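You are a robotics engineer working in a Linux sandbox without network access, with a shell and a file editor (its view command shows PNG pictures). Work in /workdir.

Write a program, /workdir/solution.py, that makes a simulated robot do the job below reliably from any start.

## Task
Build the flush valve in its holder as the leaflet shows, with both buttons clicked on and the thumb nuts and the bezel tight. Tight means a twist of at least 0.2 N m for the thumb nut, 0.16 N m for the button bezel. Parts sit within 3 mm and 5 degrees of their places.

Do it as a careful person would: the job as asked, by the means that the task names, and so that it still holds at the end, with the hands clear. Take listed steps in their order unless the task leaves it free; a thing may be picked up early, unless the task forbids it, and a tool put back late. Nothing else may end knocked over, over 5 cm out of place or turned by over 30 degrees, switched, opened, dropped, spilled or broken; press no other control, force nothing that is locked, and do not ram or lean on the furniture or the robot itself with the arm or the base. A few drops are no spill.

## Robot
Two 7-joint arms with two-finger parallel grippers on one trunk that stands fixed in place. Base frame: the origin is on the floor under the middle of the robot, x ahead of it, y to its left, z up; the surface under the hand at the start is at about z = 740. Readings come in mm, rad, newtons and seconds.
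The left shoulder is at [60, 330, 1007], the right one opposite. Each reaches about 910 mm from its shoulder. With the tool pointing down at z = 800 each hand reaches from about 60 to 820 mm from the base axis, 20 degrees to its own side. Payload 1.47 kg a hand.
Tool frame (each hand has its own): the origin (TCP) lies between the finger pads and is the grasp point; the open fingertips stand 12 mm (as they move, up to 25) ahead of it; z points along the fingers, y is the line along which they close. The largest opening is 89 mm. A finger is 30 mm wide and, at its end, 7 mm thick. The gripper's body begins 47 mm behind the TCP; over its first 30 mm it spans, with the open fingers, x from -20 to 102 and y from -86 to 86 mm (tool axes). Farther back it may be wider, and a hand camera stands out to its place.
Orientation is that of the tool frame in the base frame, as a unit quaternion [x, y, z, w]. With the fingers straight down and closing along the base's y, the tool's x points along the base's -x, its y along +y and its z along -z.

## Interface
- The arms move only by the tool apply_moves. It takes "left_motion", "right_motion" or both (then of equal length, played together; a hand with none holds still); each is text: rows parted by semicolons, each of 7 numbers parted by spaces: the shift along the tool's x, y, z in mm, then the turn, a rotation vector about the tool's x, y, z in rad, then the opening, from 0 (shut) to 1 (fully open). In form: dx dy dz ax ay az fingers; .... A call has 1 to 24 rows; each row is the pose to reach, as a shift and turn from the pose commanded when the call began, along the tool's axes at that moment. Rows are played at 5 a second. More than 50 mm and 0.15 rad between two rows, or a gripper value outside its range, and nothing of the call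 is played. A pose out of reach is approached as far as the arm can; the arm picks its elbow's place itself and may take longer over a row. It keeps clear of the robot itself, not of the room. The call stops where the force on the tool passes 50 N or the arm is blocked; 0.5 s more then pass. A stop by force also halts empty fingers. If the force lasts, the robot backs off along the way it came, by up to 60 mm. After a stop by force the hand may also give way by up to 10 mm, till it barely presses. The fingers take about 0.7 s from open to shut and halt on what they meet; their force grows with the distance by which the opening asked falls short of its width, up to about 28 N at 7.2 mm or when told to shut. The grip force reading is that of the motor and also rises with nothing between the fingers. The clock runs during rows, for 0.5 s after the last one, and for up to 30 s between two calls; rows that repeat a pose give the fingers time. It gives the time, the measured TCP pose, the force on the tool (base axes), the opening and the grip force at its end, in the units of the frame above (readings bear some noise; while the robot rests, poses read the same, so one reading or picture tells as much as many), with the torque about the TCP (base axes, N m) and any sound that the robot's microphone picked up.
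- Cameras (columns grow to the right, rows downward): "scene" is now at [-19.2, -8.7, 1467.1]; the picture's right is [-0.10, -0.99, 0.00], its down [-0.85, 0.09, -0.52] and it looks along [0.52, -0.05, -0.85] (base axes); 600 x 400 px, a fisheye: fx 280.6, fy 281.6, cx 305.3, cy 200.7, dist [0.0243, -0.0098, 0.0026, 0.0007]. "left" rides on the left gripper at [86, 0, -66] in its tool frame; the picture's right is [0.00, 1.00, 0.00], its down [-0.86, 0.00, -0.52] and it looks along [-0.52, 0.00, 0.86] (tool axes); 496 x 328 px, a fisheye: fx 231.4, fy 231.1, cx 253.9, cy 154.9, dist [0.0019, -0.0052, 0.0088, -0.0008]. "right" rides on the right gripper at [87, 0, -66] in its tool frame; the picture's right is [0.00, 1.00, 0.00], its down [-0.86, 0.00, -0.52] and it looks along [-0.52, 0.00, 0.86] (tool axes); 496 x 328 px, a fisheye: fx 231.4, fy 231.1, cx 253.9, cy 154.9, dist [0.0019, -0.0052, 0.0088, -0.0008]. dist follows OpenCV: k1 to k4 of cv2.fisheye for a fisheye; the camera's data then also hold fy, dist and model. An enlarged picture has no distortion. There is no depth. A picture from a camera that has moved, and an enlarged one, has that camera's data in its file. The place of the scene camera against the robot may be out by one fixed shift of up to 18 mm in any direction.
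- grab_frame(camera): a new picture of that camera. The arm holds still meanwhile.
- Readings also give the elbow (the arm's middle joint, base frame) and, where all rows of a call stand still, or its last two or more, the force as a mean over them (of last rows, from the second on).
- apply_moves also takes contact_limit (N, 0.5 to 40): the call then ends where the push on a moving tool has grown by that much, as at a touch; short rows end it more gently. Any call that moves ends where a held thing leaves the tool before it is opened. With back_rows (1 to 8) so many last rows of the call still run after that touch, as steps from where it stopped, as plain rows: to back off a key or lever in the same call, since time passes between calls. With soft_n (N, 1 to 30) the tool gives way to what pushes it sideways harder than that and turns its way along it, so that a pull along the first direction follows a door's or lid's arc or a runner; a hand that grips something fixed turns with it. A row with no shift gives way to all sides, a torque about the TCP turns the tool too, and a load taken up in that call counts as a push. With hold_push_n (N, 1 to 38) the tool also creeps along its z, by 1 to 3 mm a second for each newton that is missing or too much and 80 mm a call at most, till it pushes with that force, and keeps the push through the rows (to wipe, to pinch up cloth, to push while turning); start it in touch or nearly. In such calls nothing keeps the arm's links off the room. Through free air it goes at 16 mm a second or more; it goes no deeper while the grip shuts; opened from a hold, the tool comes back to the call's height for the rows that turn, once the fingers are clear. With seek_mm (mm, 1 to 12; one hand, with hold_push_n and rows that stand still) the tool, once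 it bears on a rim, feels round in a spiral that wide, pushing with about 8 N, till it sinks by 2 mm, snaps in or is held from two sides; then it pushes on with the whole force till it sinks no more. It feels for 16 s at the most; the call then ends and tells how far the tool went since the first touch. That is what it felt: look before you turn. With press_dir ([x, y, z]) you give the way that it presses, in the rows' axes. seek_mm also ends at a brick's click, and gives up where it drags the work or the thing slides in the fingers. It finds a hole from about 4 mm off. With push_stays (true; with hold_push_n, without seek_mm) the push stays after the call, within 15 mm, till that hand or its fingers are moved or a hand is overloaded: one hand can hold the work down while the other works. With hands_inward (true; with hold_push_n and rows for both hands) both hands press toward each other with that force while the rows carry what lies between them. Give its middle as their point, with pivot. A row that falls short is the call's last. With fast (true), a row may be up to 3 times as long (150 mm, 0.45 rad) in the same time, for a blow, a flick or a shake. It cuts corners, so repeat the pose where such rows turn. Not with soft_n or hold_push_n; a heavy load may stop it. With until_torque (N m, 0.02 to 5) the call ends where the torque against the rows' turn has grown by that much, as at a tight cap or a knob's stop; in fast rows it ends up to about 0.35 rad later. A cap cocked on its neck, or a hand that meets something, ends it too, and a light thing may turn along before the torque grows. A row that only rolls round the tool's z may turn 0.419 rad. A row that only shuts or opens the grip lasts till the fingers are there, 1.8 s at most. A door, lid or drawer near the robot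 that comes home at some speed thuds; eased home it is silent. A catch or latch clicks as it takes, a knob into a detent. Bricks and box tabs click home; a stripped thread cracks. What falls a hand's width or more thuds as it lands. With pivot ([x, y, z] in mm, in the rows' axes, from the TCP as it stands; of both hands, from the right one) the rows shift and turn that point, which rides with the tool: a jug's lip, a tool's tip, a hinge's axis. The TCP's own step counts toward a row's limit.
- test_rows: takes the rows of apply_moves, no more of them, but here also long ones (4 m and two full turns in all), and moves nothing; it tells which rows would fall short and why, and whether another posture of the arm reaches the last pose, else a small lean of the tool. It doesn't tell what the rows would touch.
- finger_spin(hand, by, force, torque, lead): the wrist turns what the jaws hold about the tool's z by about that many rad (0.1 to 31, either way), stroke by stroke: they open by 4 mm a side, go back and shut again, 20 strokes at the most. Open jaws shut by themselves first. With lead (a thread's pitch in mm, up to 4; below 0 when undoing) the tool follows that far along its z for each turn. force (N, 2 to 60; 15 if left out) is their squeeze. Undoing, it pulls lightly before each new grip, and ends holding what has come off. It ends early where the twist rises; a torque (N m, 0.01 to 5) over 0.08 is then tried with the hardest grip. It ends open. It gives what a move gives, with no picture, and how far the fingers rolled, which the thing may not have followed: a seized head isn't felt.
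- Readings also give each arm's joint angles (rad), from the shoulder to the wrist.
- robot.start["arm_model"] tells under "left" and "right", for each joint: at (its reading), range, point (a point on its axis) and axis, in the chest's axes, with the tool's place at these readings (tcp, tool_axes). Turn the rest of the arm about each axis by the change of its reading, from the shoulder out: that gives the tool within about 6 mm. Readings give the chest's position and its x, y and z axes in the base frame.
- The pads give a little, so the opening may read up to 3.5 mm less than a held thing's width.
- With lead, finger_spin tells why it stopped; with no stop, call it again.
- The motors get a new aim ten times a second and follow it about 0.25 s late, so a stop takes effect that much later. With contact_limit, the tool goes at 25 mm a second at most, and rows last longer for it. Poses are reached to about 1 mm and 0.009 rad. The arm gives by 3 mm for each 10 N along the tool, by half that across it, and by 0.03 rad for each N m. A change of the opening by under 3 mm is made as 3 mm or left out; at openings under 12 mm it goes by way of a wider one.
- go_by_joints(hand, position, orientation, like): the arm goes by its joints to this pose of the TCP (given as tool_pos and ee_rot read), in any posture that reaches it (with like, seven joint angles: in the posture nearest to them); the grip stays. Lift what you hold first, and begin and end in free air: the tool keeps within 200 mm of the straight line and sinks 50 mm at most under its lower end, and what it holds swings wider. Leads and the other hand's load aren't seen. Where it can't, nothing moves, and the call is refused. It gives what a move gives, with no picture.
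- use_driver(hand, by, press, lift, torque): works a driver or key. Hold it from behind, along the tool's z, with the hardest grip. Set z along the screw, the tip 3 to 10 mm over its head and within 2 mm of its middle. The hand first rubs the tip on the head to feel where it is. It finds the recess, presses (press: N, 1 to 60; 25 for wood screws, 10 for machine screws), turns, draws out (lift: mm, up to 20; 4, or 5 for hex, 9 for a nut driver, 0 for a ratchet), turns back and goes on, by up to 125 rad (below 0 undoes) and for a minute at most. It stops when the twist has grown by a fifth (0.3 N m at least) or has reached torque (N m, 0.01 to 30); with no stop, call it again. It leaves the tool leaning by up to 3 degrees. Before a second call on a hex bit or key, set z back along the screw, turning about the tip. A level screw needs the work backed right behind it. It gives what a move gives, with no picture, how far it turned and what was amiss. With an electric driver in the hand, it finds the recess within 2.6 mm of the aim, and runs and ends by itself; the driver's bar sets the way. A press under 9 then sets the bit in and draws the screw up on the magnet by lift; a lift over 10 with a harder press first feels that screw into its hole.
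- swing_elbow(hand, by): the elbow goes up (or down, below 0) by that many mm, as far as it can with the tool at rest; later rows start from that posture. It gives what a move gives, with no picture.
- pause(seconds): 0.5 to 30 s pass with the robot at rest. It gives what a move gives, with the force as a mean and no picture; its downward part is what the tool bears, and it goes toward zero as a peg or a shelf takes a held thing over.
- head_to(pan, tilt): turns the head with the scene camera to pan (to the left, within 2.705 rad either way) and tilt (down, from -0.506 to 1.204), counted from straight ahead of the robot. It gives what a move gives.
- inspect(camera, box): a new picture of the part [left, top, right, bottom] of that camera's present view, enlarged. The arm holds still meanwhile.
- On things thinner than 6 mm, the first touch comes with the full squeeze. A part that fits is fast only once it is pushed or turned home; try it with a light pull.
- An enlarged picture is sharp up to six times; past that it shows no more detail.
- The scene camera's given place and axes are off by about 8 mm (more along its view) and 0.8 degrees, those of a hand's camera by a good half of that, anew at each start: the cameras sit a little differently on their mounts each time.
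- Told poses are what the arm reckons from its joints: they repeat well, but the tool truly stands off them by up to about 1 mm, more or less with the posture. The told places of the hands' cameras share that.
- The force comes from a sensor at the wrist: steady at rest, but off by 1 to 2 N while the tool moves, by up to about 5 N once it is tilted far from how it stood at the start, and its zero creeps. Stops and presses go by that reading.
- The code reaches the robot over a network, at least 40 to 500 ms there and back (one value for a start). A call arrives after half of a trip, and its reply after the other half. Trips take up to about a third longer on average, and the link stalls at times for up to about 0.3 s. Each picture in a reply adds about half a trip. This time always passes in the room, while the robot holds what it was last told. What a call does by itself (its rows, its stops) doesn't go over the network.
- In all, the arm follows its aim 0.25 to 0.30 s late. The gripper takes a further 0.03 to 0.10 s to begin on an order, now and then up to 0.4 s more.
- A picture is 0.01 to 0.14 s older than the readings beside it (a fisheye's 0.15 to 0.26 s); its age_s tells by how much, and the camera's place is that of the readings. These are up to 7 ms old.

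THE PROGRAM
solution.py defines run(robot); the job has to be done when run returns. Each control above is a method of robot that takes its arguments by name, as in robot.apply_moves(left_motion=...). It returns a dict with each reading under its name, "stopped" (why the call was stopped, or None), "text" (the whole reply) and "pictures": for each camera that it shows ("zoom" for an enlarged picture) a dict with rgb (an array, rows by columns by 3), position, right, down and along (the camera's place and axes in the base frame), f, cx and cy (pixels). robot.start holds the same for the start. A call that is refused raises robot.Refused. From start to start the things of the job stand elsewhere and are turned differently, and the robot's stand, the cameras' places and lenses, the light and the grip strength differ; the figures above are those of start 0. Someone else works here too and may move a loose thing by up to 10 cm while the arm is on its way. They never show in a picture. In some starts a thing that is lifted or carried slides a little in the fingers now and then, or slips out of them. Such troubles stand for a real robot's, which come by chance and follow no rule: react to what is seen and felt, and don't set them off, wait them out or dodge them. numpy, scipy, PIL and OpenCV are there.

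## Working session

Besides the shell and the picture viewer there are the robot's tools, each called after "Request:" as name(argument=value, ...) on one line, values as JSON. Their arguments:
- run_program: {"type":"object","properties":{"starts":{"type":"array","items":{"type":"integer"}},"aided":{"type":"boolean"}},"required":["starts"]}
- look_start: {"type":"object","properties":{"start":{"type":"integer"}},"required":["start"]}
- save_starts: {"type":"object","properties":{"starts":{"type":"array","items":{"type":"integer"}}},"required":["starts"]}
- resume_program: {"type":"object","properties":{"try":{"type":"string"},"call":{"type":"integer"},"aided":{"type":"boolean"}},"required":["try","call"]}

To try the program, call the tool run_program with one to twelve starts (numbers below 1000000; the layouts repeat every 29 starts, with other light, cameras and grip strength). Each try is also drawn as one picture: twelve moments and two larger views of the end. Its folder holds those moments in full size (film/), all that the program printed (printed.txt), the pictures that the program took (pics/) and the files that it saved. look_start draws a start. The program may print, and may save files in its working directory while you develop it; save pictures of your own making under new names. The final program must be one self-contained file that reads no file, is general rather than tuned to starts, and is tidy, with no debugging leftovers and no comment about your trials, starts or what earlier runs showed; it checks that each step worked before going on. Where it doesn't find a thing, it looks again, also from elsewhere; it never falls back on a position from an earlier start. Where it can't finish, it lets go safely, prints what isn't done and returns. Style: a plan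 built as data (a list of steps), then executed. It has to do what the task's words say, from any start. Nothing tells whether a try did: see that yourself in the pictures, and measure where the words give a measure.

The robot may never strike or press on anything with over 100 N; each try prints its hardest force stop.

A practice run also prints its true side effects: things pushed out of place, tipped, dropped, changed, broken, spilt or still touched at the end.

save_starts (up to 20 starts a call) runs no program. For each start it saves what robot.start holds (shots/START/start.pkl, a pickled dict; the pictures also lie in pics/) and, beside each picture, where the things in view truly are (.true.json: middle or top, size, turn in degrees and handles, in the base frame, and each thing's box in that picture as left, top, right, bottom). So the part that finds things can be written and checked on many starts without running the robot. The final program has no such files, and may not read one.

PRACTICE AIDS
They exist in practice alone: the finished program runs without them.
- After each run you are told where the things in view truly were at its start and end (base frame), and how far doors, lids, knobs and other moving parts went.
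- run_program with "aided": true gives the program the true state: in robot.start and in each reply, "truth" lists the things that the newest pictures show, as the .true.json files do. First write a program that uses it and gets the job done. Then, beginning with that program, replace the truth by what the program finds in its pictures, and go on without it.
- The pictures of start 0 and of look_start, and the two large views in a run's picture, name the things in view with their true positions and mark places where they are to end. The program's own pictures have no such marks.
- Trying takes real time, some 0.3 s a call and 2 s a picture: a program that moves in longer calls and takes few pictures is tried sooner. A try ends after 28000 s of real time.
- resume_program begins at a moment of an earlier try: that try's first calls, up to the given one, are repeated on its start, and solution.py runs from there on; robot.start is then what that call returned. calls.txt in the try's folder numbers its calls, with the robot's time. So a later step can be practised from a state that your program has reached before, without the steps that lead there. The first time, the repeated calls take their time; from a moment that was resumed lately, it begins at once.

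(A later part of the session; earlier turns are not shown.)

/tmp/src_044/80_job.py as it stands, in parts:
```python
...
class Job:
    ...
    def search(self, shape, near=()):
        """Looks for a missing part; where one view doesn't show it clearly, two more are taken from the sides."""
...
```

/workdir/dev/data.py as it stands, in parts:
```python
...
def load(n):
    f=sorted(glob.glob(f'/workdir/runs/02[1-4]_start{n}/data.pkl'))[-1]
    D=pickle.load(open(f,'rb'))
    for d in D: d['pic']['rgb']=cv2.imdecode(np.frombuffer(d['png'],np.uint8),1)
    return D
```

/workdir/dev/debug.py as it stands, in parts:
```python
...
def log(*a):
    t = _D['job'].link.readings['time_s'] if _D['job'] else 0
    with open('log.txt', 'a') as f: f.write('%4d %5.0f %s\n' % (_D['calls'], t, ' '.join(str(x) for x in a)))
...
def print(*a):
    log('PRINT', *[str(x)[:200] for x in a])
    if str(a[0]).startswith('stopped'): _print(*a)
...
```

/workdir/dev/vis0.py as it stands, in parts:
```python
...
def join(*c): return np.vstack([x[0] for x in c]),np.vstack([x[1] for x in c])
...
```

```bash
cd /workdir; cat > dev/yaws.py <<'E'
import glob,re,sys
for d in sorted(sum((glob.glob(f'/workdir/runs/{a}*/') for a in sys.argv[1:]),[])):
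    out=[]
    try: L=open(d+'log.txt').read().split('\n')
    except: continue
    for l in L:
        m=re.search(r'STEP (\d+)',l)
        if m and 17<=int(m.group(1))<99: out.append('|%s'%m.group(1))
        m=re.search(r'seat (\S+) (\w)\w+ flush button .*rot\[(.*?)\] r\S+( truth .* y(\S+) t(\d+))?',l)
        if m: out.append('%s%.1f/%s'%(m.group(2),abs(float(m.group(3).split()[2]))*(1 if m.group(2)=='s' else -1)%180-90,m.group(5) and int(float(m.group(5))+90)))
    import pickle
    vs=sorted(glob.glob(d+'v*.pkl'))
    if vs: out.append('END '+' '.join('%s%d t%d'%(t['name'][0],t['yaw']+90,t['tilt']) for t in pickle.load(open(vs[-1],'rb'))['truth'] if 'flush' in t['name']))
    if len(out)>3: print(d.split('/')[-2],*out)
E
python dev/yaws.py 038 039 040 044; grep -n "force on the tool passed\|50 N\|passes" runs/044_start8/log.txt | cut -c1-300
```

```text
040_start0 |17 l-0.8/-1 |18 l-1.1/-1 l-1.9/-1 |19 s0.4/0 |20 s0.0/0 s0.4/0 |21 |22 END s1 t0 l0 t0
040_start10 |17 l3.6/3 |18 l2.7/3 l3.0/2 |19 s1.2/2 |20 s1.0/2 s1.8/2 |21 |22 END s3 t0 l3 t0
040_start12 |17 l-2.7/-3 |18 l-2.7/-3 l-4.4/-3 |19 s-7.3/-8 |20 s-7.9/-8 s-7.5/-7 |21 |22 END s-3 t0 l-3 t0
040_start13 |17 l-0.1/-1 |18 l-0.2/-1 l-1.3/-1 |19 s-5.3/-5 |20 s-4.8/-5 s-3.8/-4 |21 |22 END s-3 t0 l0 t0
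040_start14 |17 l3.0/2 |18 l2.7/2 l1.6/2 |19 s3.6/5 |20 s4.2/5 s4.6/5 |21 |22 END s6 t0 l3 t0
040_start16 |17 l-1.4/-2 |18 l-0.8/-2 l-1.7/-2 |19 s-1.1/-1 |20 s-0.1/-1 s-1.4/-1 |21 |22 END s0 t0 l-1 t0
040_start2 |17 l2.1/2 |18 l2.7/2 l1.5/2 |19 s3.2/4 |20 s3.2/4 s3.1/4 |21 |22 END s5 t0 l3 t0
040_start6 |17 l3.6/4 |18 l4.3/4 l2.6/4 |19 s2.6/4 |20 s2.8/4 s3.3/4 |21 |22 END s5 t0 l4 t0
040_start7 |17 l-1.1/-3 |18 l-1.4/-3 l-1.0/-2 |19 s-5.8/-6 |20 s-5.2/-6 s-5.2/-6 |21 |22 END s-5 t0 l-2 t0
044_start1 |17 l0.3/0 |18 l0.1/0 l-0.3/0 |19 s-3.0/-3 |20 s-3.0/-3 s-3.1/-3 |21 |22 END s-2 t0 l1 t0
044_start11 |17 l0.7/0 |18 l0.8/0 l0.4/1 |19 s-1.6/-1 |20 s-1.0/-1 s-0.6/0 |21 |22 END s0 t0 l1 t0
044_start17 |17 l-0.3/-1 |18 l-0.4/-1 l-1.0/0 |19 s-2.4/-1 |20 s-2.1/-1 s-1.6/-1 |21 |22 END s0 t0 l1 t0
044_start19 |17 l1.5/1 |18 l1.3/1 l-0.1/1 |19 s4.3/4 s4.4/4 s5.6/5 |20 s5.2/5 s4.7/5 |21 |22 END s5 t0 l1 t0
044_start3 |17 l-0.6/-1 |18 l-0.5/-1 l-2.1/-2 |19 s-0.5/-1 |20 s-0.6/-1 s0.3/0 |21 |22 END s0 t0 l-1 t0
044_start4 |17 l-3.5/-5 |18 l-3.7/-5 l-4.5/-5 |19 s-6.2/-6 |20 s-6.3/-6 s-5.7/-6 |21 |22 END s-5 t0 l-4 t0
044_start5 |17 l7.8/8 |18 l8.1/8 l8.1/8 |19 END s90 t90 l8 t0
044_start8 |17 l1.2/1 |18 l1.8/1 l1.4/1 |19 s-1.2/-2 |20 s-1.8/-2 s-1.7/-2 |21 |22 END s-1 t0 l2 t0
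044_start9 |17 l1.2/1 |18 l1.5/1 l0.7/1 |19 s-0.9/0 |20 s-1.8/0 s-1.2/0 |21 |22 END s1 t0 l2 t0
20:  71   131     apply_moves {'hold_push_n': 36, 'seek_mm': 3, 'press_dir': [0.007929286364227218, 0.014038736513713762, 0.9998700116989467]} | [594.8, 150.9, 811.4] F [-1.1, 0.3, 1.6] w 18.3 stopped in row 3 (left hand): the force on the tool passed its limit at 50 N (the readings are from after t
```

```bash
cd /workdir; cat > dev/lg.sh <<'E'
awk -v a=$2 -v b=$3 '$1>=a && $1<=b' /workdir/runs/$1/log.txt | grep -v test_rows | sed 's/flush button//; s/apply_moves//; s/^ *\([0-9]*\) *[0-9]* */\1 /; s/  */ /g; s/\.0,/,/g; s/.press_dir.: \[[^]]*\]//' | cut -c1-${W:-170}
E
bash dev/lg.sh 044_start19 80 105; bash dev/lg.sh 044_start9 104 125; bash dev/lg.sh 044_start18 552 680
```

```text
80 STEP 3 put the overflow tube on the seal real 175
84 choose right [ 731.4 -126.1 842.2] h15 t0.0 w28/42 -> [596.1 -49.9 890.3] h30 t-0.0 cost 1.6 FINAL 4.8s
87 refresh overflow tube [ 731.1 -126.2 739.4] rot[ 0. -0. -0.] r0.92 truth [730, -126, 789.0] y-81.0 t0 z740.0
88 choose right [ 731.1 -126.2 842.2] h15 t0.0 w28/42 -> [596.1 -49.9 890.3] h30 t-0.0 cost 1.6 FINAL 0.9s
88 TAKE R0
92 spot None
92 PRINT put the overflow tube on the seal: the overflow tube does not lie as it seemed to
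93 SEARCH overflow tube
97 refresh None
98 choose right [ 779.9 -211.3 841.9] h15 t15.0 w28/42 -> [593.7 -51.3 890. ] h30 t15.0 cost 2.0 FINAL 0.8s
101 refresh overflow tube [ 783. -210.4 739.4] rot[ 0. -0. 0.] r0.94 truth [782, -210, 789.0] y-81.0 t0 z740.0
102 choose right [ 780.3 -211.2 841.9] h15 t15.0 w28/42 -> [593.7 -51.3 890. ] h30 t15.0 cost 2.0 FINAL 0.7s
102 TAKE R15
104 STEP 3 put the overflow tube on the seal real 210
105 choose left [761.6 303.7 842.2] h0 t0.0 w28/42 -> [695.8 149.5 890.3] h-16 t-0.0 cost 1.6 FINAL 0.6s
109 refresh overflow tube [761.5 304.4 739.4] rot[-0. -0. 0.] r0.94 truth [761, 305, 789.0] y140.0 t0 z740.0
110 choose left [761.5 304.4 842.2] h0 t0.0 w28/42 -> [695.8 149.5 890.3] h-16 t-0.0 cost 1.6 FINAL 0.6s
110 TAKE L0
114 spot None
114 PRINT put the overflow tube on the seal: the overflow tube does not lie as it seemed to
115 SEARCH overflow tube
119 refresh None
120 choose left [723.7 362.7 842.2] h-0 t0.0 w28/42 -> [695.8 149.5 890.3] h-16 t-0.0 cost 2.0 FINAL 0.8s
123 refresh overflow tube [723.1 361.7 739.4] rot[-0. -0. -0.] r0.90 truth [723, 362, 789.0] y137.0 t0 z740.0
124 choose left [723.1 361.7 842.2] h-0 t0.0 w28/42 -> [695.8 149.5 890.3] h-16 t-0.0 cost 2.0 FINAL 0.6s
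124 TAKE L0
552 STEP 17 put the large button on its rod real 1741
556 choose left [ 337.3 -166.5 777.9] h247 t0.0 w24/38 -> [285.4 83. 778.9] h60 t-0.0 cost 2.2 STOP 6.9s
559 refresh large [ 322.6 -163.1 749. ] rot[ 18.9 88.5 -18.9] r0.78 truth [327, -30, 752.0] y59.0 t0 z740.0
561 spot large [ 322.6 -163. 749. ] rot[ 18.8 88.6 -18.8] r0.75
564 choose right [ 333.6 -167.9 777.9] h66 t0.0 w24/38 -> [285.4 83. 778.9] h60 t0.0 cost 0.3 STOP 5.8s
564 TAKE R0>
568 spot large [ 320.8 -167.2 753.7] rot[114. -24.3 114. ] r0.77
568 PRINT put the large button on its rod: the large does not lie as it seemed to
569 SEARCH large 
573 refresh None
576 choose left [ 332.9 -167.9 766.9] h67 t0.0 w24/38 -> [285.4 83. 767.9] h270 t-0.0 cost 2.7 STOP 2.9s
579 refresh large [ 324.4 -158.8 749. ] rot[ 19.6 88.4 -19.6] r0.70 truth [327, -30, 752.0] y59.0 t0 z740.0
581 spot large [ 323.6 -159.8 749. ] rot[ 18.9 88.5 -18.9] r0.64
582 choose left [ 334.6 -164.7 777.9] h246 t0.0 w24/38 -> [285.4 83. 778.9] h240 t0.0 cost 0.9 STOP 2.9s
582 TAKE L0>
587 spot large [ 326. -154.7 753.7] rot[114.1 -24.1 114.1] r0.77
587 PRINT put the large button on its rod: the large does not lie as it seemed to
588 SEARCH large 
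598 refresh None
601 choose left [ 332.9 -168. 766.9] h67 t0.0 w24/38 -> [285.4 83. 767.9] h270 t-0.0 cost 4.7 STOP 2.9s
604 refresh large [ 324.4 -159.2 749. ] rot[ 19.9 88.4 -19.9] r0.71 truth [327, -30, 752.0] y59.0 t0 z740.0
606 spot large [ 324.1 -158.9 749. ] rot[ 19.1 88.5 -19.1] r0.64
607 choose left [ 336.6 -160.3 777.5] h246 t15.0 w24/38 -> [287.4 86.4 778.5] h240 t15.0 cost 2.9 STOP 2.8s
607 TAKE L15>
612 spot large [ 322.9 -161.4 749. ] rot[ 18.9 88.6 -18.9] r0.56
616 spot large [ 326.3 -154.8 753.7] rot[114.2 -24. 114.2] r0.91
616 PRINT put the large button on its rod: the large does not lie as it seemed to
617 SEARCH large 
627 refresh None
630 choose left [ 332.9 -167.8 766.9] h67 t0.0 w24/38 -> [285.4 83. 767.9] h-90 t-0.0 cost 4.7 STOP 2.8s
633 refresh large [ 324.1 -159.2 749. ] rot[ 18.4 88.6 -18.4] r0.80 truth [327, -30, 752.0] y59.0 t0 z740.0
635 spot large [ 321.6 -165.7 753.7] rot[113.8 -24.6 113.8] r0.89
636 choose left [ 332.5 -170.7 766.9] h66 t0.0 w24/38 -> [285.4 83. 767.9] h270 t-0.0 cost 4.6 STOP 0.6s
636 TAKE L0>
640 spot large [ 320.4 -166.3 753.7] rot[113.8 -24.6 113.8] r0.76
644 spot large [ 320.4 -166.2 753.7] rot[113.6 -24.9 113.6] r0.68
652 held large [298.6 85.4 824.8] rot[-16. -89.6 12.4] r0.95 d [-3.2 -0.6 -0.5 0.2 18. 2. ] truth [327, -30, 752.0] y59.0 t0 z740.0
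654 {'contact_limit': 4} | [284.7, 75.6, 768.8] F [0.3, -0.6, 0.2] w 24.0 stopped in row 18 (left hand): TOUCH's l []
663 choose right [266.1 83. 766.8] h-0 t60.0 w42/56 -> [542. -53.4 772.3] h-60 t-30.0 cost 11.3 STOP 8.1s
667 refresh large [298.8 82.9 749. ] rot[-127.2 0.1 127.2] r0.62 truth [327, -30, 752.0] y59.0 t0 z740.0
669 spot large [298. 82.2 749. ] rot[-127.2 0.2 127.2] r0.59
670 choose right [266.7 82.4 771.3] h-0 t60.0 w42/56 -> [296.5 102.3 772.3] h60 t-30.0 cost 10.7 STOP 0.5s
670 TAKE R60>
674 spot large [297.7 82.3 749. ] rot[ 126.1 2.6 -126.1] r0.56
678 spot large [297.3 78.5 753.7] rot[ 1.4 -90. 1.4] r0.69
678 PRINT put the large button on its rod: the large does not lie as it seemed to
678 PRINT stopped: too much went wrong in trying to put the large button on its rod
678 PRINT not done: put the large button on its rod; click the button on; put the small button on its rod; click the button on; put the bezel over the buttons; tighten th
678 STEP 99 let go and take the hands clear
680 PRINT done: let go and take the hands clear
680 END real 1894
```

```bash
cd /workdir && wc -l dev/src/* && cat dev/src/80_job.py dev/src/90_plan.py
```

```text
    32 dev/src/10_head.py
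   337 dev/src/20_geom.py
    86 dev/src/30_shapes.py
    41 dev/src/35_gripper.py
   468 dev/src/40_vision.py
   247 dev/src/50_arm.py
   161 dev/src/60_table.py
   280 dev/src/70_planner.py
   359 dev/src/80_job.py
   249 dev/src/90_plan.py
  2260 total


# ---------------------------------------------------------------- doing

SEATED = 3.5  # how far off its seat a part may seem to be


class Job:
    """The robot at its table: looking, taking hold and putting down."""

    def __init__(self, robot, needed):
        self.link = Link(robot)
        self.arms = [Arm(self.link, side) for side in ('left', 'right')]
        self.table = Table(needed)
        self.head_error = np.eye(4)
        self.setbacks, self.fumbles = [], []

    def make_way(self, arm):
        for other in self.arms:
            if other is not arm:
                self.park(other)

    def can_reach(self, arm, goals):
        fault = arm.fault(goals)
        if 'other arm' in fault:
            self.make_way(arm)
            fault = arm.fault(goals)
        if fault and arm.contorted and not arm.load:
            self.park(arm)
            fault = arm.fault(goals)
        return not fault

    def travel(self, arm, goal, opening=None):
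        """Takes an arm to a pose by a clear way, once the other arm has made room."""
        if goal is not arm.home:
            self.make_way(arm)
        widest = arm.opening if opening is None else max(opening, arm.opening)
        obstacles = self.table.obstacles() if self.table.block else []
        corners = flight(arm, arm.pose, goal, obstacles, widest, arm.load)
        if norm(corners[0][:3, 3] - arm.pose[:3, 3]) > 3:
            arm.go(corners[0])
        arm.asked = arm.asked if opening is None else opening
        arm.go(*corners[1:], corners[-1], goal)

    def park(self, arm):
        try:
            if norm(arm.pose[:3, 3] - arm.home[:3, 3]) > 20:
                self.travel(arm, arm.home)
        finally:
            if arm.contorted and arm.pose[2, 3] > TABLE + 300:
                arm.untangle()

    def overview(self):
        """A sharp picture of the whole table from the head."""
        for arm in self.arms:
            self.park(arm)
        self.link.call('head_to', pan=0.0, tilt=0.92)
        self.link.call('pause', seconds=0.5)
        tiles = [self.link.call('inspect', camera='scene', box=[u, v, u + 144, v + 116])['pictures']['zoom']
                 for u in (100, 233, 366) for v in (90, 195)]
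        return View(mosaic(tiles), self.head_error)

    def bring_camera(self, point, height=985.0, arms=None, winding=0):
        """Takes the handiest arm to where its camera sees a point; gives that arm."""
        for arm in arms or sorted(self.arms, key=lambda arm: norm(arm.shoulder - point)):
            for pose in islice(outlooks(arm, point, height, self.table.obstacles(), winding), 6):
                if self.can_reach(arm, [pose]):
                    self.travel(arm, pose, WIDEST)
                    return arm
        raise Trouble('no hand can look at the place')

    def look_at(self, point, radius, **where):
        return self.bring_camera(point, **where).view(point, radius)

    def set_holder(self, pose):
        self.table.block = Body(BLOCK, pose)
        self.table.built[FOOTING] = Body(BASE, pose)

    def find_holder(self, overview):
        """Finds the holder, and with it how the hands' cameras sit on their mounts."""
        found = find(overview, HOLDER, grid((580, 0), 330, 400, 5), least=0.2)
        if not found:
            raise Trouble('the holder is not to be seen')
        holder = found[0]
        self.set_holder(holder.pose)
        self.table.chart(overview, 95)
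        for arm in sorted(self.arms, key=lambda arm: -norm(arm.shoulder - holder.origin)):
            views = [self.look_at(holder.origin + [0, 0, 50], 145, arms=[arm], winding=winding)
                     for winding in (-90, 0, 90)]
            for _ in range(2):
                error, holder = calibrate(views, holder, (30, 30, 0.5, 0.05, 0.05, 3), (5, 5, 6, 0.6, 0.6, 0.6))
                holder = holder.moved(max(
                    (holder.pose, holder.pose @ turn(z=180)),
                    key=lambda pose: sum(view.support(Body(SEAT, pose)) for view in views)))
            arm.camera_error = error
            self.set_holder(shift(*holder.origin[:2], TABLE) @ turn(z=attitude(holder.pose)[0]))
        self.head_error = calibrate([overview], holder, np.zeros(6), (12, 12, 15, 0.9, 0.9, 0.9))[0]

    def survey(self, overview):
        self.table.chart(overview, 95)
        self.table.gather(overview)
        self.table.gather(overview)
        self.table.chart(overview, 50)

    def haunts(self, shape, near):
        """Where a missing part may be: about its last place, where the head sees a sign of it, or anywhere."""
        yield from near
        yield from self.table.clues(self.overview(), shape)
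        yield from (rack.middle for rack in self.table.of(RACK) if shape is ROD)
        yield self.table.block.origin + [0, 0, 80]
        for y, x in product((0, 230, -230, 460, -460), (-110, 130)):
            yield from self.table.on_top(self.table.block.origin + [[x, y, 0]], 0)

    def search(self, shape, near=()):
        """Looks for a missing part; where one view doesn't show it clearly, two more are taken from the sides."""
        table = self.table
        for place in self.haunts(shape, near):
            views = []
            for winding in (0, 120, -120):
                with suppress(Trouble):
                    views.append(self.look_at(place, 170, winding=winding))
                    table.refresh(views[-1])
                if not table.missing(shape):
                    return
            if len(views) > 1:
                table.examine(views, shape, place)
            if not table.missing(shape):
                return
        if not table.of(shape):
            raise GiveUp(f'the {shape.name} is nowhere to be seen')

    def choose(self, part, step=None):
        """The handiest move for a step, or else out of the way, that the robot itself finds no fault with."""
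        for thorough in (False, True):
            planner = Planner(self.arms, self.table, part, thorough, self.setbacks, self.fumbles)
            for move in planner.options(step) if step else islice(planner.shunts(), 12):
                if self.can_reach(move.grip.arm, move.course):
                    return move
        return None

    def approach(self, part, step=None):
        """Brings a hand over a part; gives the part as seen from there, or None if it is somewhere else."""
        move = self.choose(part, step)
        if move and tilt_of(move.grip.tool) < 40:
            arm = move.grip.arm
            self.travel(arm, arm.drawn_in(raised(move.grip.tool, 120)), WIDEST)
        else:
            arm = self.bring_camera(part.middle, TABLE + 150, move and [move.grip.arm])
        seen = self.table.refresh(arm.view(part.middle, 150), part)
        if seen and seen.shape.telltale:
            rough, seen = seen, self.look_closely(arm, seen) or seen
            self.table.swap(rough, seen)
        return seen if seen and norm(seen.middle - part.middle) < 25 else None

    def look_closely(self, arm, part, faith=0.12):
        return self.table.spot(arm.view(part.middle, 1.2 * part.ball[1] + 15), part, 7, 0.35, faith)

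    def fetch(self, step):
        """Takes up a part for a step; gives the move that was chosen for it."""
        table, last_seen = self.table, [grip.part.middle for grip in self.fumbles[-1:]]
        for _ in range(8):
            if table.missing(step.shape):
                self.search(step.shape, last_seen)
            part = table.next_for(step)
            last_seen = [part.middle]
            part = self.approach(part, step)
            move = part and self.choose(part, step)
            if move:
                self.take(part, move)
                return move
            if part and not any(map(self.shunt, self.blockers(part))) and not self.drag(part):
                raise Trouble(f'no hand has a way to take the {part.shape.name}')
        raise Trouble(f'the {step.shape.name} is not found where it seemed to be')

    def blockers(self, part):
        """The loose parts beside one, the nearest first, if it could be gripped without them."""
        beside = [other for other in self.table.loose if other.shape.hold and 0 < apart(other.pose, part.pose) < 150]
        cleared = copy(self.table)
        cleared.loose = [other for other in cleared.loose if other not in beside]
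        if not any(Planner(self.arms, cleared, part, True, fumbles=self.fumbles).grips(part)):
            return []
        return sorted(beside, key=lambda other: apart(other.pose, part.pose))

    def drag(self, part):
        """Draws a part that cannot be gripped into the open, with the fingertips on top of it; False if no hand can."""
        for arm, tool, way in islice(Planner(self.arms, self.table, part, True).drags(), 12):
            if self.can_reach(arm, [raised(tool, 50), tool, way @ tool]):
                self.travel(arm, raised(tool, 50), GAP)
                self.table.swap(part, part.moved(way @ part.pose))
                if not arm.feel(raised(tool, -5), force=3):
                    arm.play(arm.way([way @ arm.aim], step=2), hold_push_n=4, press_dir=arm.downward)
                arm.go(raised(arm.pose, 50), step=10)
                return True
        return False

    def shunt(self, part):
        """Moves a part to a roomy place; False if no hand can."""
        if part not in self.table.loose or not self.choose(part):
            return False
        part = self.approach(part)
        move = part and self.choose(part)
        if move:
            self.take(part, move)
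            self.put_down(move)
        return True

    def close_in(self, grip):
        """Brings the open fingers about a part, looking again on the way; gives the part as last seen."""
        part, arm = grip.part, grip.arm
        relative = inv(part.pose) @ grip.tool
        above = part.bounds[1][2] + 12 - fingertips(grip.tool, grip.opening)
        arm.go(raised(grip.tool, above))
        for height in (above, 0):
            if height == 0 and not arm.feel(part.pose @ relative, step=4):
                raise Trouble(f'the fingers touched something beside the {part.shape.name}')
            seen = self.look_closely(arm, part, faith=0.15 + abs(tilt_of(grip.tool)) / 150)
            if seen is None or norm(untwist(inv(part.pose) @ seen.pose)[3:]) > 12:
                raise Trouble(f'the {part.shape.name} does not lie as it seemed to')
            part = seen
            arm.go(raised(part.pose @ relative, height))
        return part

    def take(self, part, move):
        """Grips a part and lifts it. If that fails, the part counts as missing until it is seen anew."""
        grip = move.grip
        arm, width = grip.arm, grip.width - part.hold.gives
        above = part.bounds[1][2] + 47 - fingertips(grip.tool, grip.opening)
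        self.travel(arm, arm.drawn_in(raised(grip.tool, above)), grip.opening)
        self.table.swap(part)
        self.fumbles.append(grip)
        part = self.close_in(grip)
        if arm.contorted and arm.fault(move.course[2:]):
            raise Trouble(f'the {arm.side} arm could not carry the {part.shape.name} from this posture')
        arm.jaws(width - 8)
        if not -4 < arm.opening - width < 2.5:
            arm.jaws(grip.opening)
            raise Trouble(f'the fingers did not close on the {part.shape.name} as they should')
        self.fumbles.pop()
        arm.load, arm.gripped = part.moved(inv(arm.pose) @ part.pose), width
        arm.go(raised(arm.pose, 8), step=4)
        arm.go(raised(arm.pose, 40), step=20)

    @staticmethod
    def weigh_up(arm, view):
        """Measures how the part sits in the fingers; False if it isn't seen there."""
        held = follow(view, arm.held, arm.pose)
        if held.rating > 0.4:
            arm.load = held.moved(inv(arm.pose) @ held.pose)
        return held.rating > 0.4

    @staticmethod
    def tool_for(arm, goal):
        """The tool's pose that puts the held part at a pose; a round part keeps its present turn."""
        if not arm.load.shape.period and abs(attitude(goal)[1]) < 45:
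            goal = goal @ turn(z=wrap(heading_of(arm.held.pose @ DOWN) - heading_of(goal @ DOWN)))
        return goal @ inv(arm.load.pose)

    def put_down(self, move):
        """Puts the held part down on the table."""
        arm, goal = move.grip.arm, move.goal
        self.travel(arm, arm.drawn_in(raised(goal @ inv(arm.load.pose), 70)))
        self.weigh_up(arm, arm.view(arm.held.middle, 1.2 * arm.held.ball[1] + 20))
        tool = self.tool_for(arm, goal)
        if arm.feel(raised(tool, move.rise), step=5):
            arm.feel(raised(tool, -1.0), force=4, step=1.5)
        arm.let_go(move.opening)
        self.table.loose.append(move.stop)
        arm.go(raised(arm.pose, 50), step=20)

    def recover(self):
        """After trouble: the hands rise, and a part still held goes back on the table."""
        for arm in self.arms:
            if apart(arm.pose, arm.home) > 20:
                self.setbacks.append((arm, tilt_of(arm.pose)))
            if arm.load is None and arm.opening > arm.asked + 2:
                arm.jaws(arm.opening + 2 * GAP)
            lowest = (arm.held.corners if arm.load else arm.skin(arm.pose, arm.opening))[:, 2].min()
            if lowest < TABLE + 195:
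                with suppress(Trouble):
                    arm.play(arm.way([arm.drawn_in(raised(arm.pose, min(TABLE + 200 - lowest, 130)))], 15))
            if arm.load:
                self.set_aside(arm)

    def set_aside(self, arm):
        grip = Grip(arm, arm.held, arm.pose, arm.gripped + arm.held.hold.gives)
        for move in islice(Planner([arm], self.table, grip.part).shunts([grip]), 20):
            if self.can_reach(arm, [move.release]):
                return self.put_down(move)
        spot = min(self.table.free_spots(None), key=lambda spot: norm(spot - arm.shoulder))
        self.travel(arm, tool_pose(spot + [0, 0, 150], arm.bearing(spot)))
        arm.feel(raised(arm.pose, -125))
        arm.let_go(arm.opening + 2 * GAP)
        arm.go(raised(arm.pose, 100), step=20)

    def sight(self, view, host, point, held):
        """The valve's frame as a part of it implies it, measured most closely about a point."""
        table = self.table
        expected, others = host.body(table.frame), [*table.things(table.built[host]), held]
        slack = (1.2, 1.2, 0.6, 0.3, 0.3, 0 if host.shape is TUBE else 0.6)
        tried = [fit(view, expected, slack, others, shift(*point), REACHES[first:]) for first in (1, 0)]
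        seen = max(tried, key=lambda body: view.support(body, others))
        return seen.pose @ inv(host.place) if view.support(seen, others) > 0.5 else table.frame

    def check_seat(self, step, arm=None):
        """Gives how far a part stands above its seat, or None if it isn't there.

        The arm looks from where it is; if that doesn't show the part, a hand looks from elsewhere.
        """
        table = self.table
        expected, others = step.body(table.frame), table.things(table.built.get(step))
        radius = expected.ball[1] + 40
        for winding in (None, -60, 60)[arm is None:]:
            view = (arm.view(expected.middle, radius) if winding is None else
                    self.look_at(expected.middle, radius, height=expected.bounds[1][2] + 85, winding=winding))
            seen = find_on_guide(view, expected, others, (0, -step.sinks), step.entry - step.seat)
            if seen.rating > (0.68 if step.shape.colour == 'chrome' else 0.5):
                table.built[step] = seen
                return seen.origin[2] - expected.origin[2]
        table.built.pop(step, None)
        return None

    def hover(self, step, tool_height, opening, headings):
        """Brings the handiest hand upright over a part of the valve; gives the arm and its working pose."""
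        part = self.table.built[step]
        options = [(arm, tool_pose((*part.middle[:2], TABLE + tool_height), heading))
                   for arm in self.arms for heading in headings]
        options = [(abs(arm.winding(tool)) / 30 - min(arm.spare(tool), 40) / 4 + apart(arm.pose, tool) / 200, arm, tool)
                   for arm, tool in options if arm.spare(tool) > 2 and abs(arm.winding(tool)) < 140
                   and clearance(arm.skin(tool, opening), self.table.obstacles(part)) > -1]
        for _, arm, tool in sorted(options, key=lambda option: option[0])[:6]:
            over = raised(tool, max(TABLE + step.entry, part.bounds[1][2]) + 15 - fingertips(tool, opening))
            if self.can_reach(arm, [over, tool]):
                self.travel(arm, over, opening)
                if self.check_seat(step, arm) is None:
                    raise Trouble(f'the {part.shape.name} is not where it was put')
                centring = shift(*(self.table.built[step].middle - part.middle)[:2])
                self.travel(arm, centring @ over, opening)
                return arm, centring @ tool
        raise Trouble(f'no hand reaches the {part.shape.name} upright')

    @staticmethod
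    def leave(arm, step):
        """Lifts the open fingers clear of a part of the valve."""
        clear = TABLE + max(step.seat + step.shape.height, step.entry) + 15
        arm.go(raised(arm.pose, max(clear - fingertips(arm.pose, arm.opening), 25)), step=15)

    def push_down(self, step, force):
        """Pushes a part of the valve down with the fingertips; gives how far above its seat they then feel it."""
        hold, top = step.shape.hold, step.seat + step.shape.height
        headings = attitude(self.table.frame)[0] + step.yaw + np.arange(0, 360, 30)
        arm, tool = self.hover(step, top + tip_of(hold.straddle), hold.straddle or 40,
                               headings[3::6] if hold.sided else headings)
        arm.jaws(hold.straddle)
        if not arm.feel(raised(tool, -step.sinks - 4), force=3):
            arm.shove(force)
        felt = fingertips(arm.pose, hold.straddle) - TABLE - top
        self.leave(arm, step)
        arm.jaws(hold.straddle or 40)
        return felt if self.check_seat(step, arm) is not None else None


# ---------------------------------------------------------------- the steps

@dataclass(frozen=True)
class Survey:
    name: str

    def do(self, job):
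        overview = job.overview()
        job.find_holder(overview)
        job.survey(overview)


@dataclass(frozen=True)
class MakeRoom:
    """Moves aside, while that can still be done, the parts that the growing valve would hem in."""
    name: str
    fits: tuple

    def hemmed_in(self, job):
        future = copy(job.table)
        future.built = dict(future.built)
        for step in self.fits:
            part = future.next_for(step)
            if part and not any(Planner(job.arms, future, part).grips(part)):
                yield part
            future.swap(part)
            future.settle(step)

    def do(self, job):
        for _ in range(4):
            if not any(map(job.shunt, self.hemmed_in(job))):
                break


@dataclass(frozen=True)
class Fit:
    """Puts a part on its host. Heights are those of the part's underside above the table."""
    name: str
    shape: Shape
    host: 'Fit' = None    # the step that put in place what it goes onto
    y: float = 0.0
    entry: float = 0.0    # where it first meets what is already built
    guided: float = 0.0   # below this, it can only slide on to its seat
    seat: float = 0.0     # where it comes to rest
    sinks: float = 0.0    # how much further it goes when it is clicked or screwed home
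    drop: float = 1.5     # how far above its seat it is let go
    yaw: float = 0.0
    low: float = None     # how far down the fingers reach, if less far than usual
    square: bool = False  # whether the hand has to be upright
    push: float = 0.0     # the force that a push fit takes

    @property
    def place(self):
        return shift(0, self.y, self.seat) @ turn(z=self.yaw)

    def body(self, frame):
        return Body(self.shape, frame @ self.place)

    def do(self, job):
        excess = job.check_seat(self) if self in job.table.built else None
        if excess is None:
            excess = job.check_seat(self, self.bring(job))
        if excess is not None and excess > SEATED:
            excess = job.push_down(self, self.push or 15)
        if excess is None or excess > SEATED:
            raise Trouble(f'the {self.shape.name} is not on its seat')
        job.table.settle(self)

    def bring(self, job):
        for _ in range(6):
            move = job.fetch(self)
            if move.stop:
                job.put_down(move)
                continue
            arm = move.grip.arm
            try:
                self.insert(job, move)
            finally:
                # Even a part that slipped from the fingers may have fallen onto its seat.
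                if arm.load is None:
                    job.table.settle(self)
            job.leave(arm, self)
            return arm
        raise Trouble(f'the {self.shape.name} cannot be brought within reach')

    def line_up(self, job, arm, height):
        """Measures the held part against its host, and brings it right over it."""
        mouth = carry(job.table.frame, [0, self.y, self.entry])
        held = arm.held
        view = arm.view((held.middle + mouth) / 2, max(held.ball[1] + 25, 0.9 * norm(held.middle - mouth), 75))
        if not job.weigh_up(arm, view):
            raise Trouble(f'the {self.shape.name} does not sit in the fingers as it should')
        frame = job.sight(view, self.host, mouth, arm.held)
        goal = shift(*carry(frame, [0, self.y, self.entry])[:2], TABLE + height) @ turn(z=attitude(frame)[0] + self.yaw)
        tool = job.tool_for(arm, goal)
        arm.go(raised(tool, 2))
        arm.go(tool)
        return goal

    def insert(self, job, move):
        arm = move.grip.arm
        job.travel(arm, arm.drawn_in(raised(move.release, move.rise + 25)))
        self.line_up(job, arm, self.entry + 5)
        job.link.sounds.clear()
        for _ in range(4):
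            if self.slide_on(arm, self.line_up(job, arm, self.entry + 3)):
                break
            arm.go(raised(arm.pose, TABLE + self.entry + 8 - arm.held.origin[2]), step=8)
        else:
            raise Trouble(f'the {self.shape.name} does not go on')
        arm.let_go(move.opening)

    def slide_on(self, arm, goal):
        """Lowers the part from just over its host; True if it gets far enough to be let go."""
        def lower(over):
            end = np.r_[over[:2], TABLE + self.seat + self.drop]
            return arm.feel(shift(*end - carry(arm.aim, arm.load.origin)) @ arm.aim, force=5, step=2)

        def is_guided():
            return arm.held.origin[2] < TABLE + self.guided

        through = lower(goal[:3, 3])
        for _ in range(2):
            if not through and not is_guided():
                arm.seek(self.push or 8)
                if not self.push:
                    arm.ease()
                    through = lower(arm.held.origin)
        if not through and self.push:
            arm.shove(self.push)
        return through or is_guided()


@dataclass(frozen=True)
class Click:
    """Presses a button home with the shut fingertips."""
    name: str
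    fit: Fit

    def do(self, job):
        if self.fit not in job.table.built:
            self.fit.do(job)
        excess = job.push_down(self.fit, 38)
        if excess is None or excess > SEATED or 'snap' not in ' '.join(job.link.sounds):
            raise Trouble(f'the {self.fit.shape.name} has not clicked')
        job.table.settle(self.fit, sunk=True)


@dataclass(frozen=True)
class Tighten:
    """Screws a part down until it has twice stood the torque (N m)."""
    name: str
    fit: Fit
    lead: float
    torque: float

    def do(self, job):
        step, hold = self.fit, self.fit.shape.hold
        if step not in job.table.built:
            step.do(job)
        height = step.seat - step.sinks + max(hold.low, 4) + tip_of(hold.width)
        arm, tool = job.hover(step, height, hold.width + 8, range(0, 360, 30))
        if not arm.feel(tool):
            raise Trouble(f'the fingers touched something beside the {step.shape.name}')
        firm = 0
        for _ in range(int(step.sinks / self.lead / 2) + 4):
            arm.go(shift(*tool[:3, 3] - arm.pose[:3, 3]) @ arm.pose)
            firm = firm + 1 if arm.spin(self.lead, self.torque) else 0
            if firm == 2:
                break
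        job.leave(arm, step)
        excess = job.check_seat(step, arm)
        if firm == 2 and excess is not None and excess > SEATED - step.sinks:
            excess = job.push_down(step, 5)
        if firm < 2 or excess is None or excess > SEATED - step.sinks:
            raise Trouble(f'the {step.shape.name} is not tight on its seat')
        job.table.settle(step, sunk=True)


@dataclass(frozen=True)
class StandBack:
    name: str

    def do(self, job):
        job.recover()
        for arm in job.arms:
            job.park(arm)


FOOTING = Fit('the base, which is in the holder', BASE)


def make_plan():
    """The leaflet's steps. The holder's +y end is the one that the valve's axis is nearer to."""
    tube = Fit('put the overflow tube on the seal', TUBE, FOOTING, VALVE_Y, 88, 53, 46)
    bridge = Fit('put the bridge on the columns', BRIDGE, FOOTING, 0, 160.5, 141, 136, yaw=90)
    nuts = [Fit('put a thumb nut on its column', NUT, bridge, COLUMN_Y * end, 160.5, 156.5, 152.5, sinks=7.5)
            for end in ENDS]
    buttons = [Fit('put the large button on its rod', LARGE_BUTTON, bridge, VALVE_Y - ROD_Y, 186, 180, 168,
                   sinks=1, drop=8.5, yaw=-90, square=True),
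               Fit('put the small button on its rod', SMALL_BUTTON, bridge, VALVE_Y + ROD_Y, 191, 180, 168,
                   sinks=1, drop=9.5, yaw=90, low=16, square=True)]
    bezel = Fit('put the bezel over the buttons', BEZEL, bridge, VALVE_Y, 191, 165, 161, sinks=6)
    steps = [
        Fit('push the seal onto its seat', SEAL, FOOTING, VALVE_Y, 88, 82, 42, drop=0.0, square=True, push=36),
        tube,
        Fit('put the large float on the tube', LARGE_FLOAT, tube, VALVE_Y, 144, 139.5, 52, drop=12, low=15),
        Fit('put the first collar on the tube', COLLAR, tube, VALVE_Y, 144, 139.5, 78),
        Fit('put the small float on the tube', SMALL_FLOAT, tube, VALVE_Y, 144, 139.5, 93),
        Fit('put the second collar on the tube', COLLAR, tube, VALVE_Y, 144, 139.5, 115),
        *(Fit('put a spacer on its column', SPACER, FOOTING, COLUMN_Y * end, 160.5, 100, 36) for end in ENDS),
        bridge,
        *(step for nut in nuts for step in (nut, Tighten('tighten the thumb nut', nut, lead=1.25, torque=0.3))),
        *(Fit('put a push rod into the bridge', ROD, bridge, VALVE_Y + ROD_Y * end, 167, 160, 148) for end in ENDS),
        *(step for button in buttons for step in (button, Click('click the button on', button))),
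        bezel, Tighten('tighten the bezel', bezel, lead=2.0, torque=0.25),
    ]
    fits = tuple(step for step in steps if isinstance(step, Fit))
    return [Survey('find the holder and the parts'), MakeRoom('make room about the holder', fits), *steps]


def carry_out(job, step):
    """Does a step, and tries again until it is done or the same thing keeps going wrong."""
    job.setbacks, job.fumbles = [], []
    troubles = Counter()
    while max(troubles.values(), default=0) < 4 and troubles.total() < 10:
        try:
            if troubles:
                job.recover()
            return step.do(job)
        except Trouble as trouble:
            print(f'{step.name}: {trouble}')
            troubles[str(trouble)] += 0.5 if isinstance(trouble, Slip) else 1
    raise GiveUp(f'too much went wrong in trying to {step.name}')


def run(robot):
    plan = make_plan()
    job = Job(robot, Counter([RACK] + [step.shape for step in plan if isinstance(step, Fit)]))
    for steps in (plan, [StandBack('let go and take the hands clear')]):
        try:
            while steps:
                carry_out(job, steps[0])
                print('done:', steps.pop(0).name)
        except GiveUp as reason:
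            print(f'stopped: {reason}')
            print('not done:', '; '.join(step.name for step in steps))
```

```bash
cd /workdir && cat dev/src/60_table.py
```

```text
# ---------------------------------------------------------------- what is on the table

CLEAR = 0.7  # the rating above which one view is proof enough


class Table:
    """What is known of the things on the table, and of the room between them."""

    CELL = 10.0
    CENTRE, HALF_X, HALF_Y = (650, 0), 500, 750

    def __init__(self, needed):
        self.needed = needed  # how many things of each shape there are
        self.block = None
        self.built = {}       # for each step that is done, the part as it sits in the valve
        self.loose = []
        self.clutter = []     # the leaflet, the wall and whatever else stands behind the work
        self.cells = grid(self.CENTRE, self.HALF_X, self.HALF_Y, self.CELL)
        self.open = None      # the cells that are table top
        self.backdrop = None  # the view from which they were charted

    @property
    def frame(self):
        return self.block.pose

    def things(self, without=None):
        return [body for body in (self.block, *self.built.values(), *self.loose) if body is not without]

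    def obstacles(self, without=None):
        return self.things(without) + self.clutter

    def of(self, shape):
        return [body for body in self.loose if body.shape is shape]

    def missing(self, shape):
        return self.needed[shape] - sum(body.shape is shape for body in (*self.loose, *self.built.values()))

    def next_for(self, step):
        """The part to use for a step: near its place, and surely what it seems."""
        goal = self.frame @ step.place
        return min(self.of(step.shape), key=lambda body: apart(body.pose, goal) - 100 * body.rating, default=None)

    def swap(self, old, *new):
        self.loose = [body for body in self.loose if body is not old] + list(new)

    def settle(self, step, sunk=False):
        """Notes a part as on its seat."""
        self.built[step] = step.body(raised(self.frame, -step.sinks if sunk else 0))

    def chart(self, view, smallest):
        """Maps the table top. Whatever is not known, and larger than `smallest`, counts as a tall obstacle."""
        self.backdrop, pixels = view, view.project(self.cells)
        plain = view.coloured('table') | (view.outreach(self.things()) < FAR)
        strange = ~(view.inside(pixels) & view.sample(plain, pixels))
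        strange = np.uint8(strange).reshape(int(2 * self.HALF_Y / self.CELL) + 1, -1)
        strange = cv2.morphologyEx(strange, cv2.MORPH_CLOSE, np.ones((3, 3)))
        self.open = cv2.morphologyEx(strange, cv2.MORPH_OPEN, np.ones((int(smallest / self.CELL) | 1,) * 2)) == 0
        cells = self.cells[~self.open.ravel() & (self.cells[:, 0] > self.block.origin[0] + 110)]
        self.clutter = []
        for y in range(-650, 650, 50):
            behind = cells[(cells[:, 1] >= y) & (cells[:, 1] <= y + 50), 0]
            if len(behind):
                screen = Prism(box(behind.min() - 5, behind.min() + 400, y, y + 50), 0, 270)
                self.clutter.append(Body(Shape('clutter', [screen]), shift(z=TABLE)))

    def on_top(self, places, border):
        """Those of the places that are on the table top and at least `border` inside its open part."""
        inside = cv2.distanceTransform(np.pad(np.uint8(self.open), 1), cv2.DIST_L2, 5)[1:-1, 1:-1] * self.CELL
        cell = np.rint((places[:, :2] - self.cells[0, :2]) / self.CELL).astype(int)
        column, row = np.clip(cell, 0, np.array(inside.shape[::-1]) - 1).T
        return places[inside[row, column] > border]

    def slots(self):
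        """Where the rods stand in their rack."""
        return [carry(rack.pose, [0, SLOT_Y * end, 4]) for rack in self.of(RACK) for end in ENDS]

    def look_for(self, view, shape, count, others, fallen=False, least=0.42):
        """Up to `count` things of a shape that the view shows besides the others, the surest first."""
        places = self.on_top(grid(self.CENTRE, self.HALF_X, self.HALF_Y, 4 if shape is BRIDGE else 3), 15)
        if shape.colour == 'chrome':
            places = on_bare_top(view, shape, near_colour(view, view.coloured(shape.colour), shape, places), others)
        found = [] if shape is ROD else find(view, shape, places, others, count, least=least)
        for slot in self.slots() if shape is ROD else ():
            found += find(view, ROD, grid(slot, 2, 2, 1, slot[2]), others + found, 1, [(0, 0)], least - 0.1)
        if fallen and not shape.period:
            found += find(view, shape, places, others, count, attitudes_of(shape, True), least)
        return sorted(found, key=lambda body: -body.rating)[:count]

    def gather(self, view, fallen=False, least=0.42):
        """Adds the things that are missing and show in the view."""
        for family in FAMILIES:
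            found = [body for shape in family if self.missing(shape) > 0
                     for body in self.look_for(view, shape, self.missing(shape) + len(family) // 3,
                                               self.things(), fallen, least)]
            for body in sorted(found, key=lambda body: -body.rating):
                if self.missing(body.shape) > 0 and not any(overlap(body, other) for other in self.loose):
                    self.loose.append(body)

    def strays(self, view, shape):
        """The pixels that have a shape's colour and that no known part accounts for; less surely on the grey base."""
        mask = view.coloured(shape.colour).copy()
        for colour in {body.shape.colour for body in self.things()} - {''}:
            covered = view.outreach([body for body in self.things() if body.shape.colour == colour]) < FAR
            mask &= cv2.dilate(np.uint8(covered), np.ones((5, 5))) * view.coloured(colour) == 0
        return mask * np.where(view.outreach([Body(BASE, self.frame)]) < FAR, 0.4, 1.0)

    def clues(self, overview, shape):
        """Places at which the head sees stray colour of a shape, above all where it showed none before."""
        changed = norm(overview.tints - self.backdrop.tints, axis=-1) > 0.25
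        places = self.on_top(grid(self.CENTRE, self.HALF_X, 560, self.CELL, TABLE + 15), 0)
        amounts = overview.density(self.strays(overview, shape) * (0.1 + changed), places, shape.size)
        return peaks(places, amounts / (1 + (norm(places - self.block.origin, axis=1) / 400) ** 2), 3, 90, 0.015)

    def examine(self, views, shape, place):
        """Adds a missing part, however it lies, if several views show it about a place."""
        middles = levels(self.on_top(grid(place, 120, 120, 6), 0)[:, :2], TABLE + np.arange(5, 200, 6))
        masks = [self.strays(view, shape) for view in views]
        amounts = np.mean([view.density(mask == 1, middles, shape.size) ** 0.5 for view, mask in zip(views, masks)], 0)
        found = [find_perched(views, masks, shape, middle, self.things())
                 for middle in peaks(middles, amounts, 4, 0.7 * shape.size, 0.15)]
        self.loose += sorted((body for body in found if body.rating > 0.52), key=lambda body: -body.rating)[:1]

    def spot(self, view, body, within, least=0.45, faith=0.12):
        """The thing as the view shows it near its known place, if it does; `faith` is that it has stayed as it was."""
        others, (yaw, tilt) = self.things(body), attitude(body.pose)
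        turns = body.shape.period or 10 < abs(tilt) < 170
        attitudes = [(yaw, tilt)] + (attitudes_of(body.shape, True) if turns else
                                     [(yaw, 180 - abs(tilt))] * (180 in body.shape.rests))
        places = grid(body.middle, within, within, max(1, within / 7), body.bounds[0][2])
        found = find(view, body.shape, places, others, 1, attitudes, least)
        stayed = fit(view, body, (3, 3, 0, 0, 0, 5 if turns else 0), others)
        stayed.rating = view.support(stayed, others)
        if stayed.rating > least + 0.15:
            found.append(stayed)
        return max(found, key=lambda seen: merit(view, seen, others) * (1 + faith * alike(seen, body)), default=None)

    def refresh(self, view, wanted=None):
        """Brings up to date the things in a view; gives the wanted one anew, or None if it isn't there."""
        result = None
        for body in [body for family in FAMILIES for shape in family for body in self.of(shape)]:
            if body is not wanted and not in_plain_view(view, body, self.things(body)):
                continue
            near = self.spot(view, body, 14)
            found = [near] if near else self.look_for(view, body.shape, 1, self.things(body), True, CLEAR)
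            if body is wanted:
                self.swap(body, *found)
                result = found[0] if found else None
            elif found and found[0].rating > CLEAR:
                self.swap(body, *found)
        self.gather(view, True, CLEAR)
        return result

    def free_spots(self, part, count=6):
        """Roomy places near the holder to put a part down on, the best first."""
        wish = np.array([self.block.origin[0] - 110, 0.4 * self.block.origin[1]])
        places = self.on_top(grid(wish, 250, 350, 25), 55)
        others = self.obstacles(part)
        worth = [clearance(place[None], others, 90) - 0.12 * norm(place[:2] - wish) for place in places]
        return peaks(places, np.array(worth), count, 70)
```

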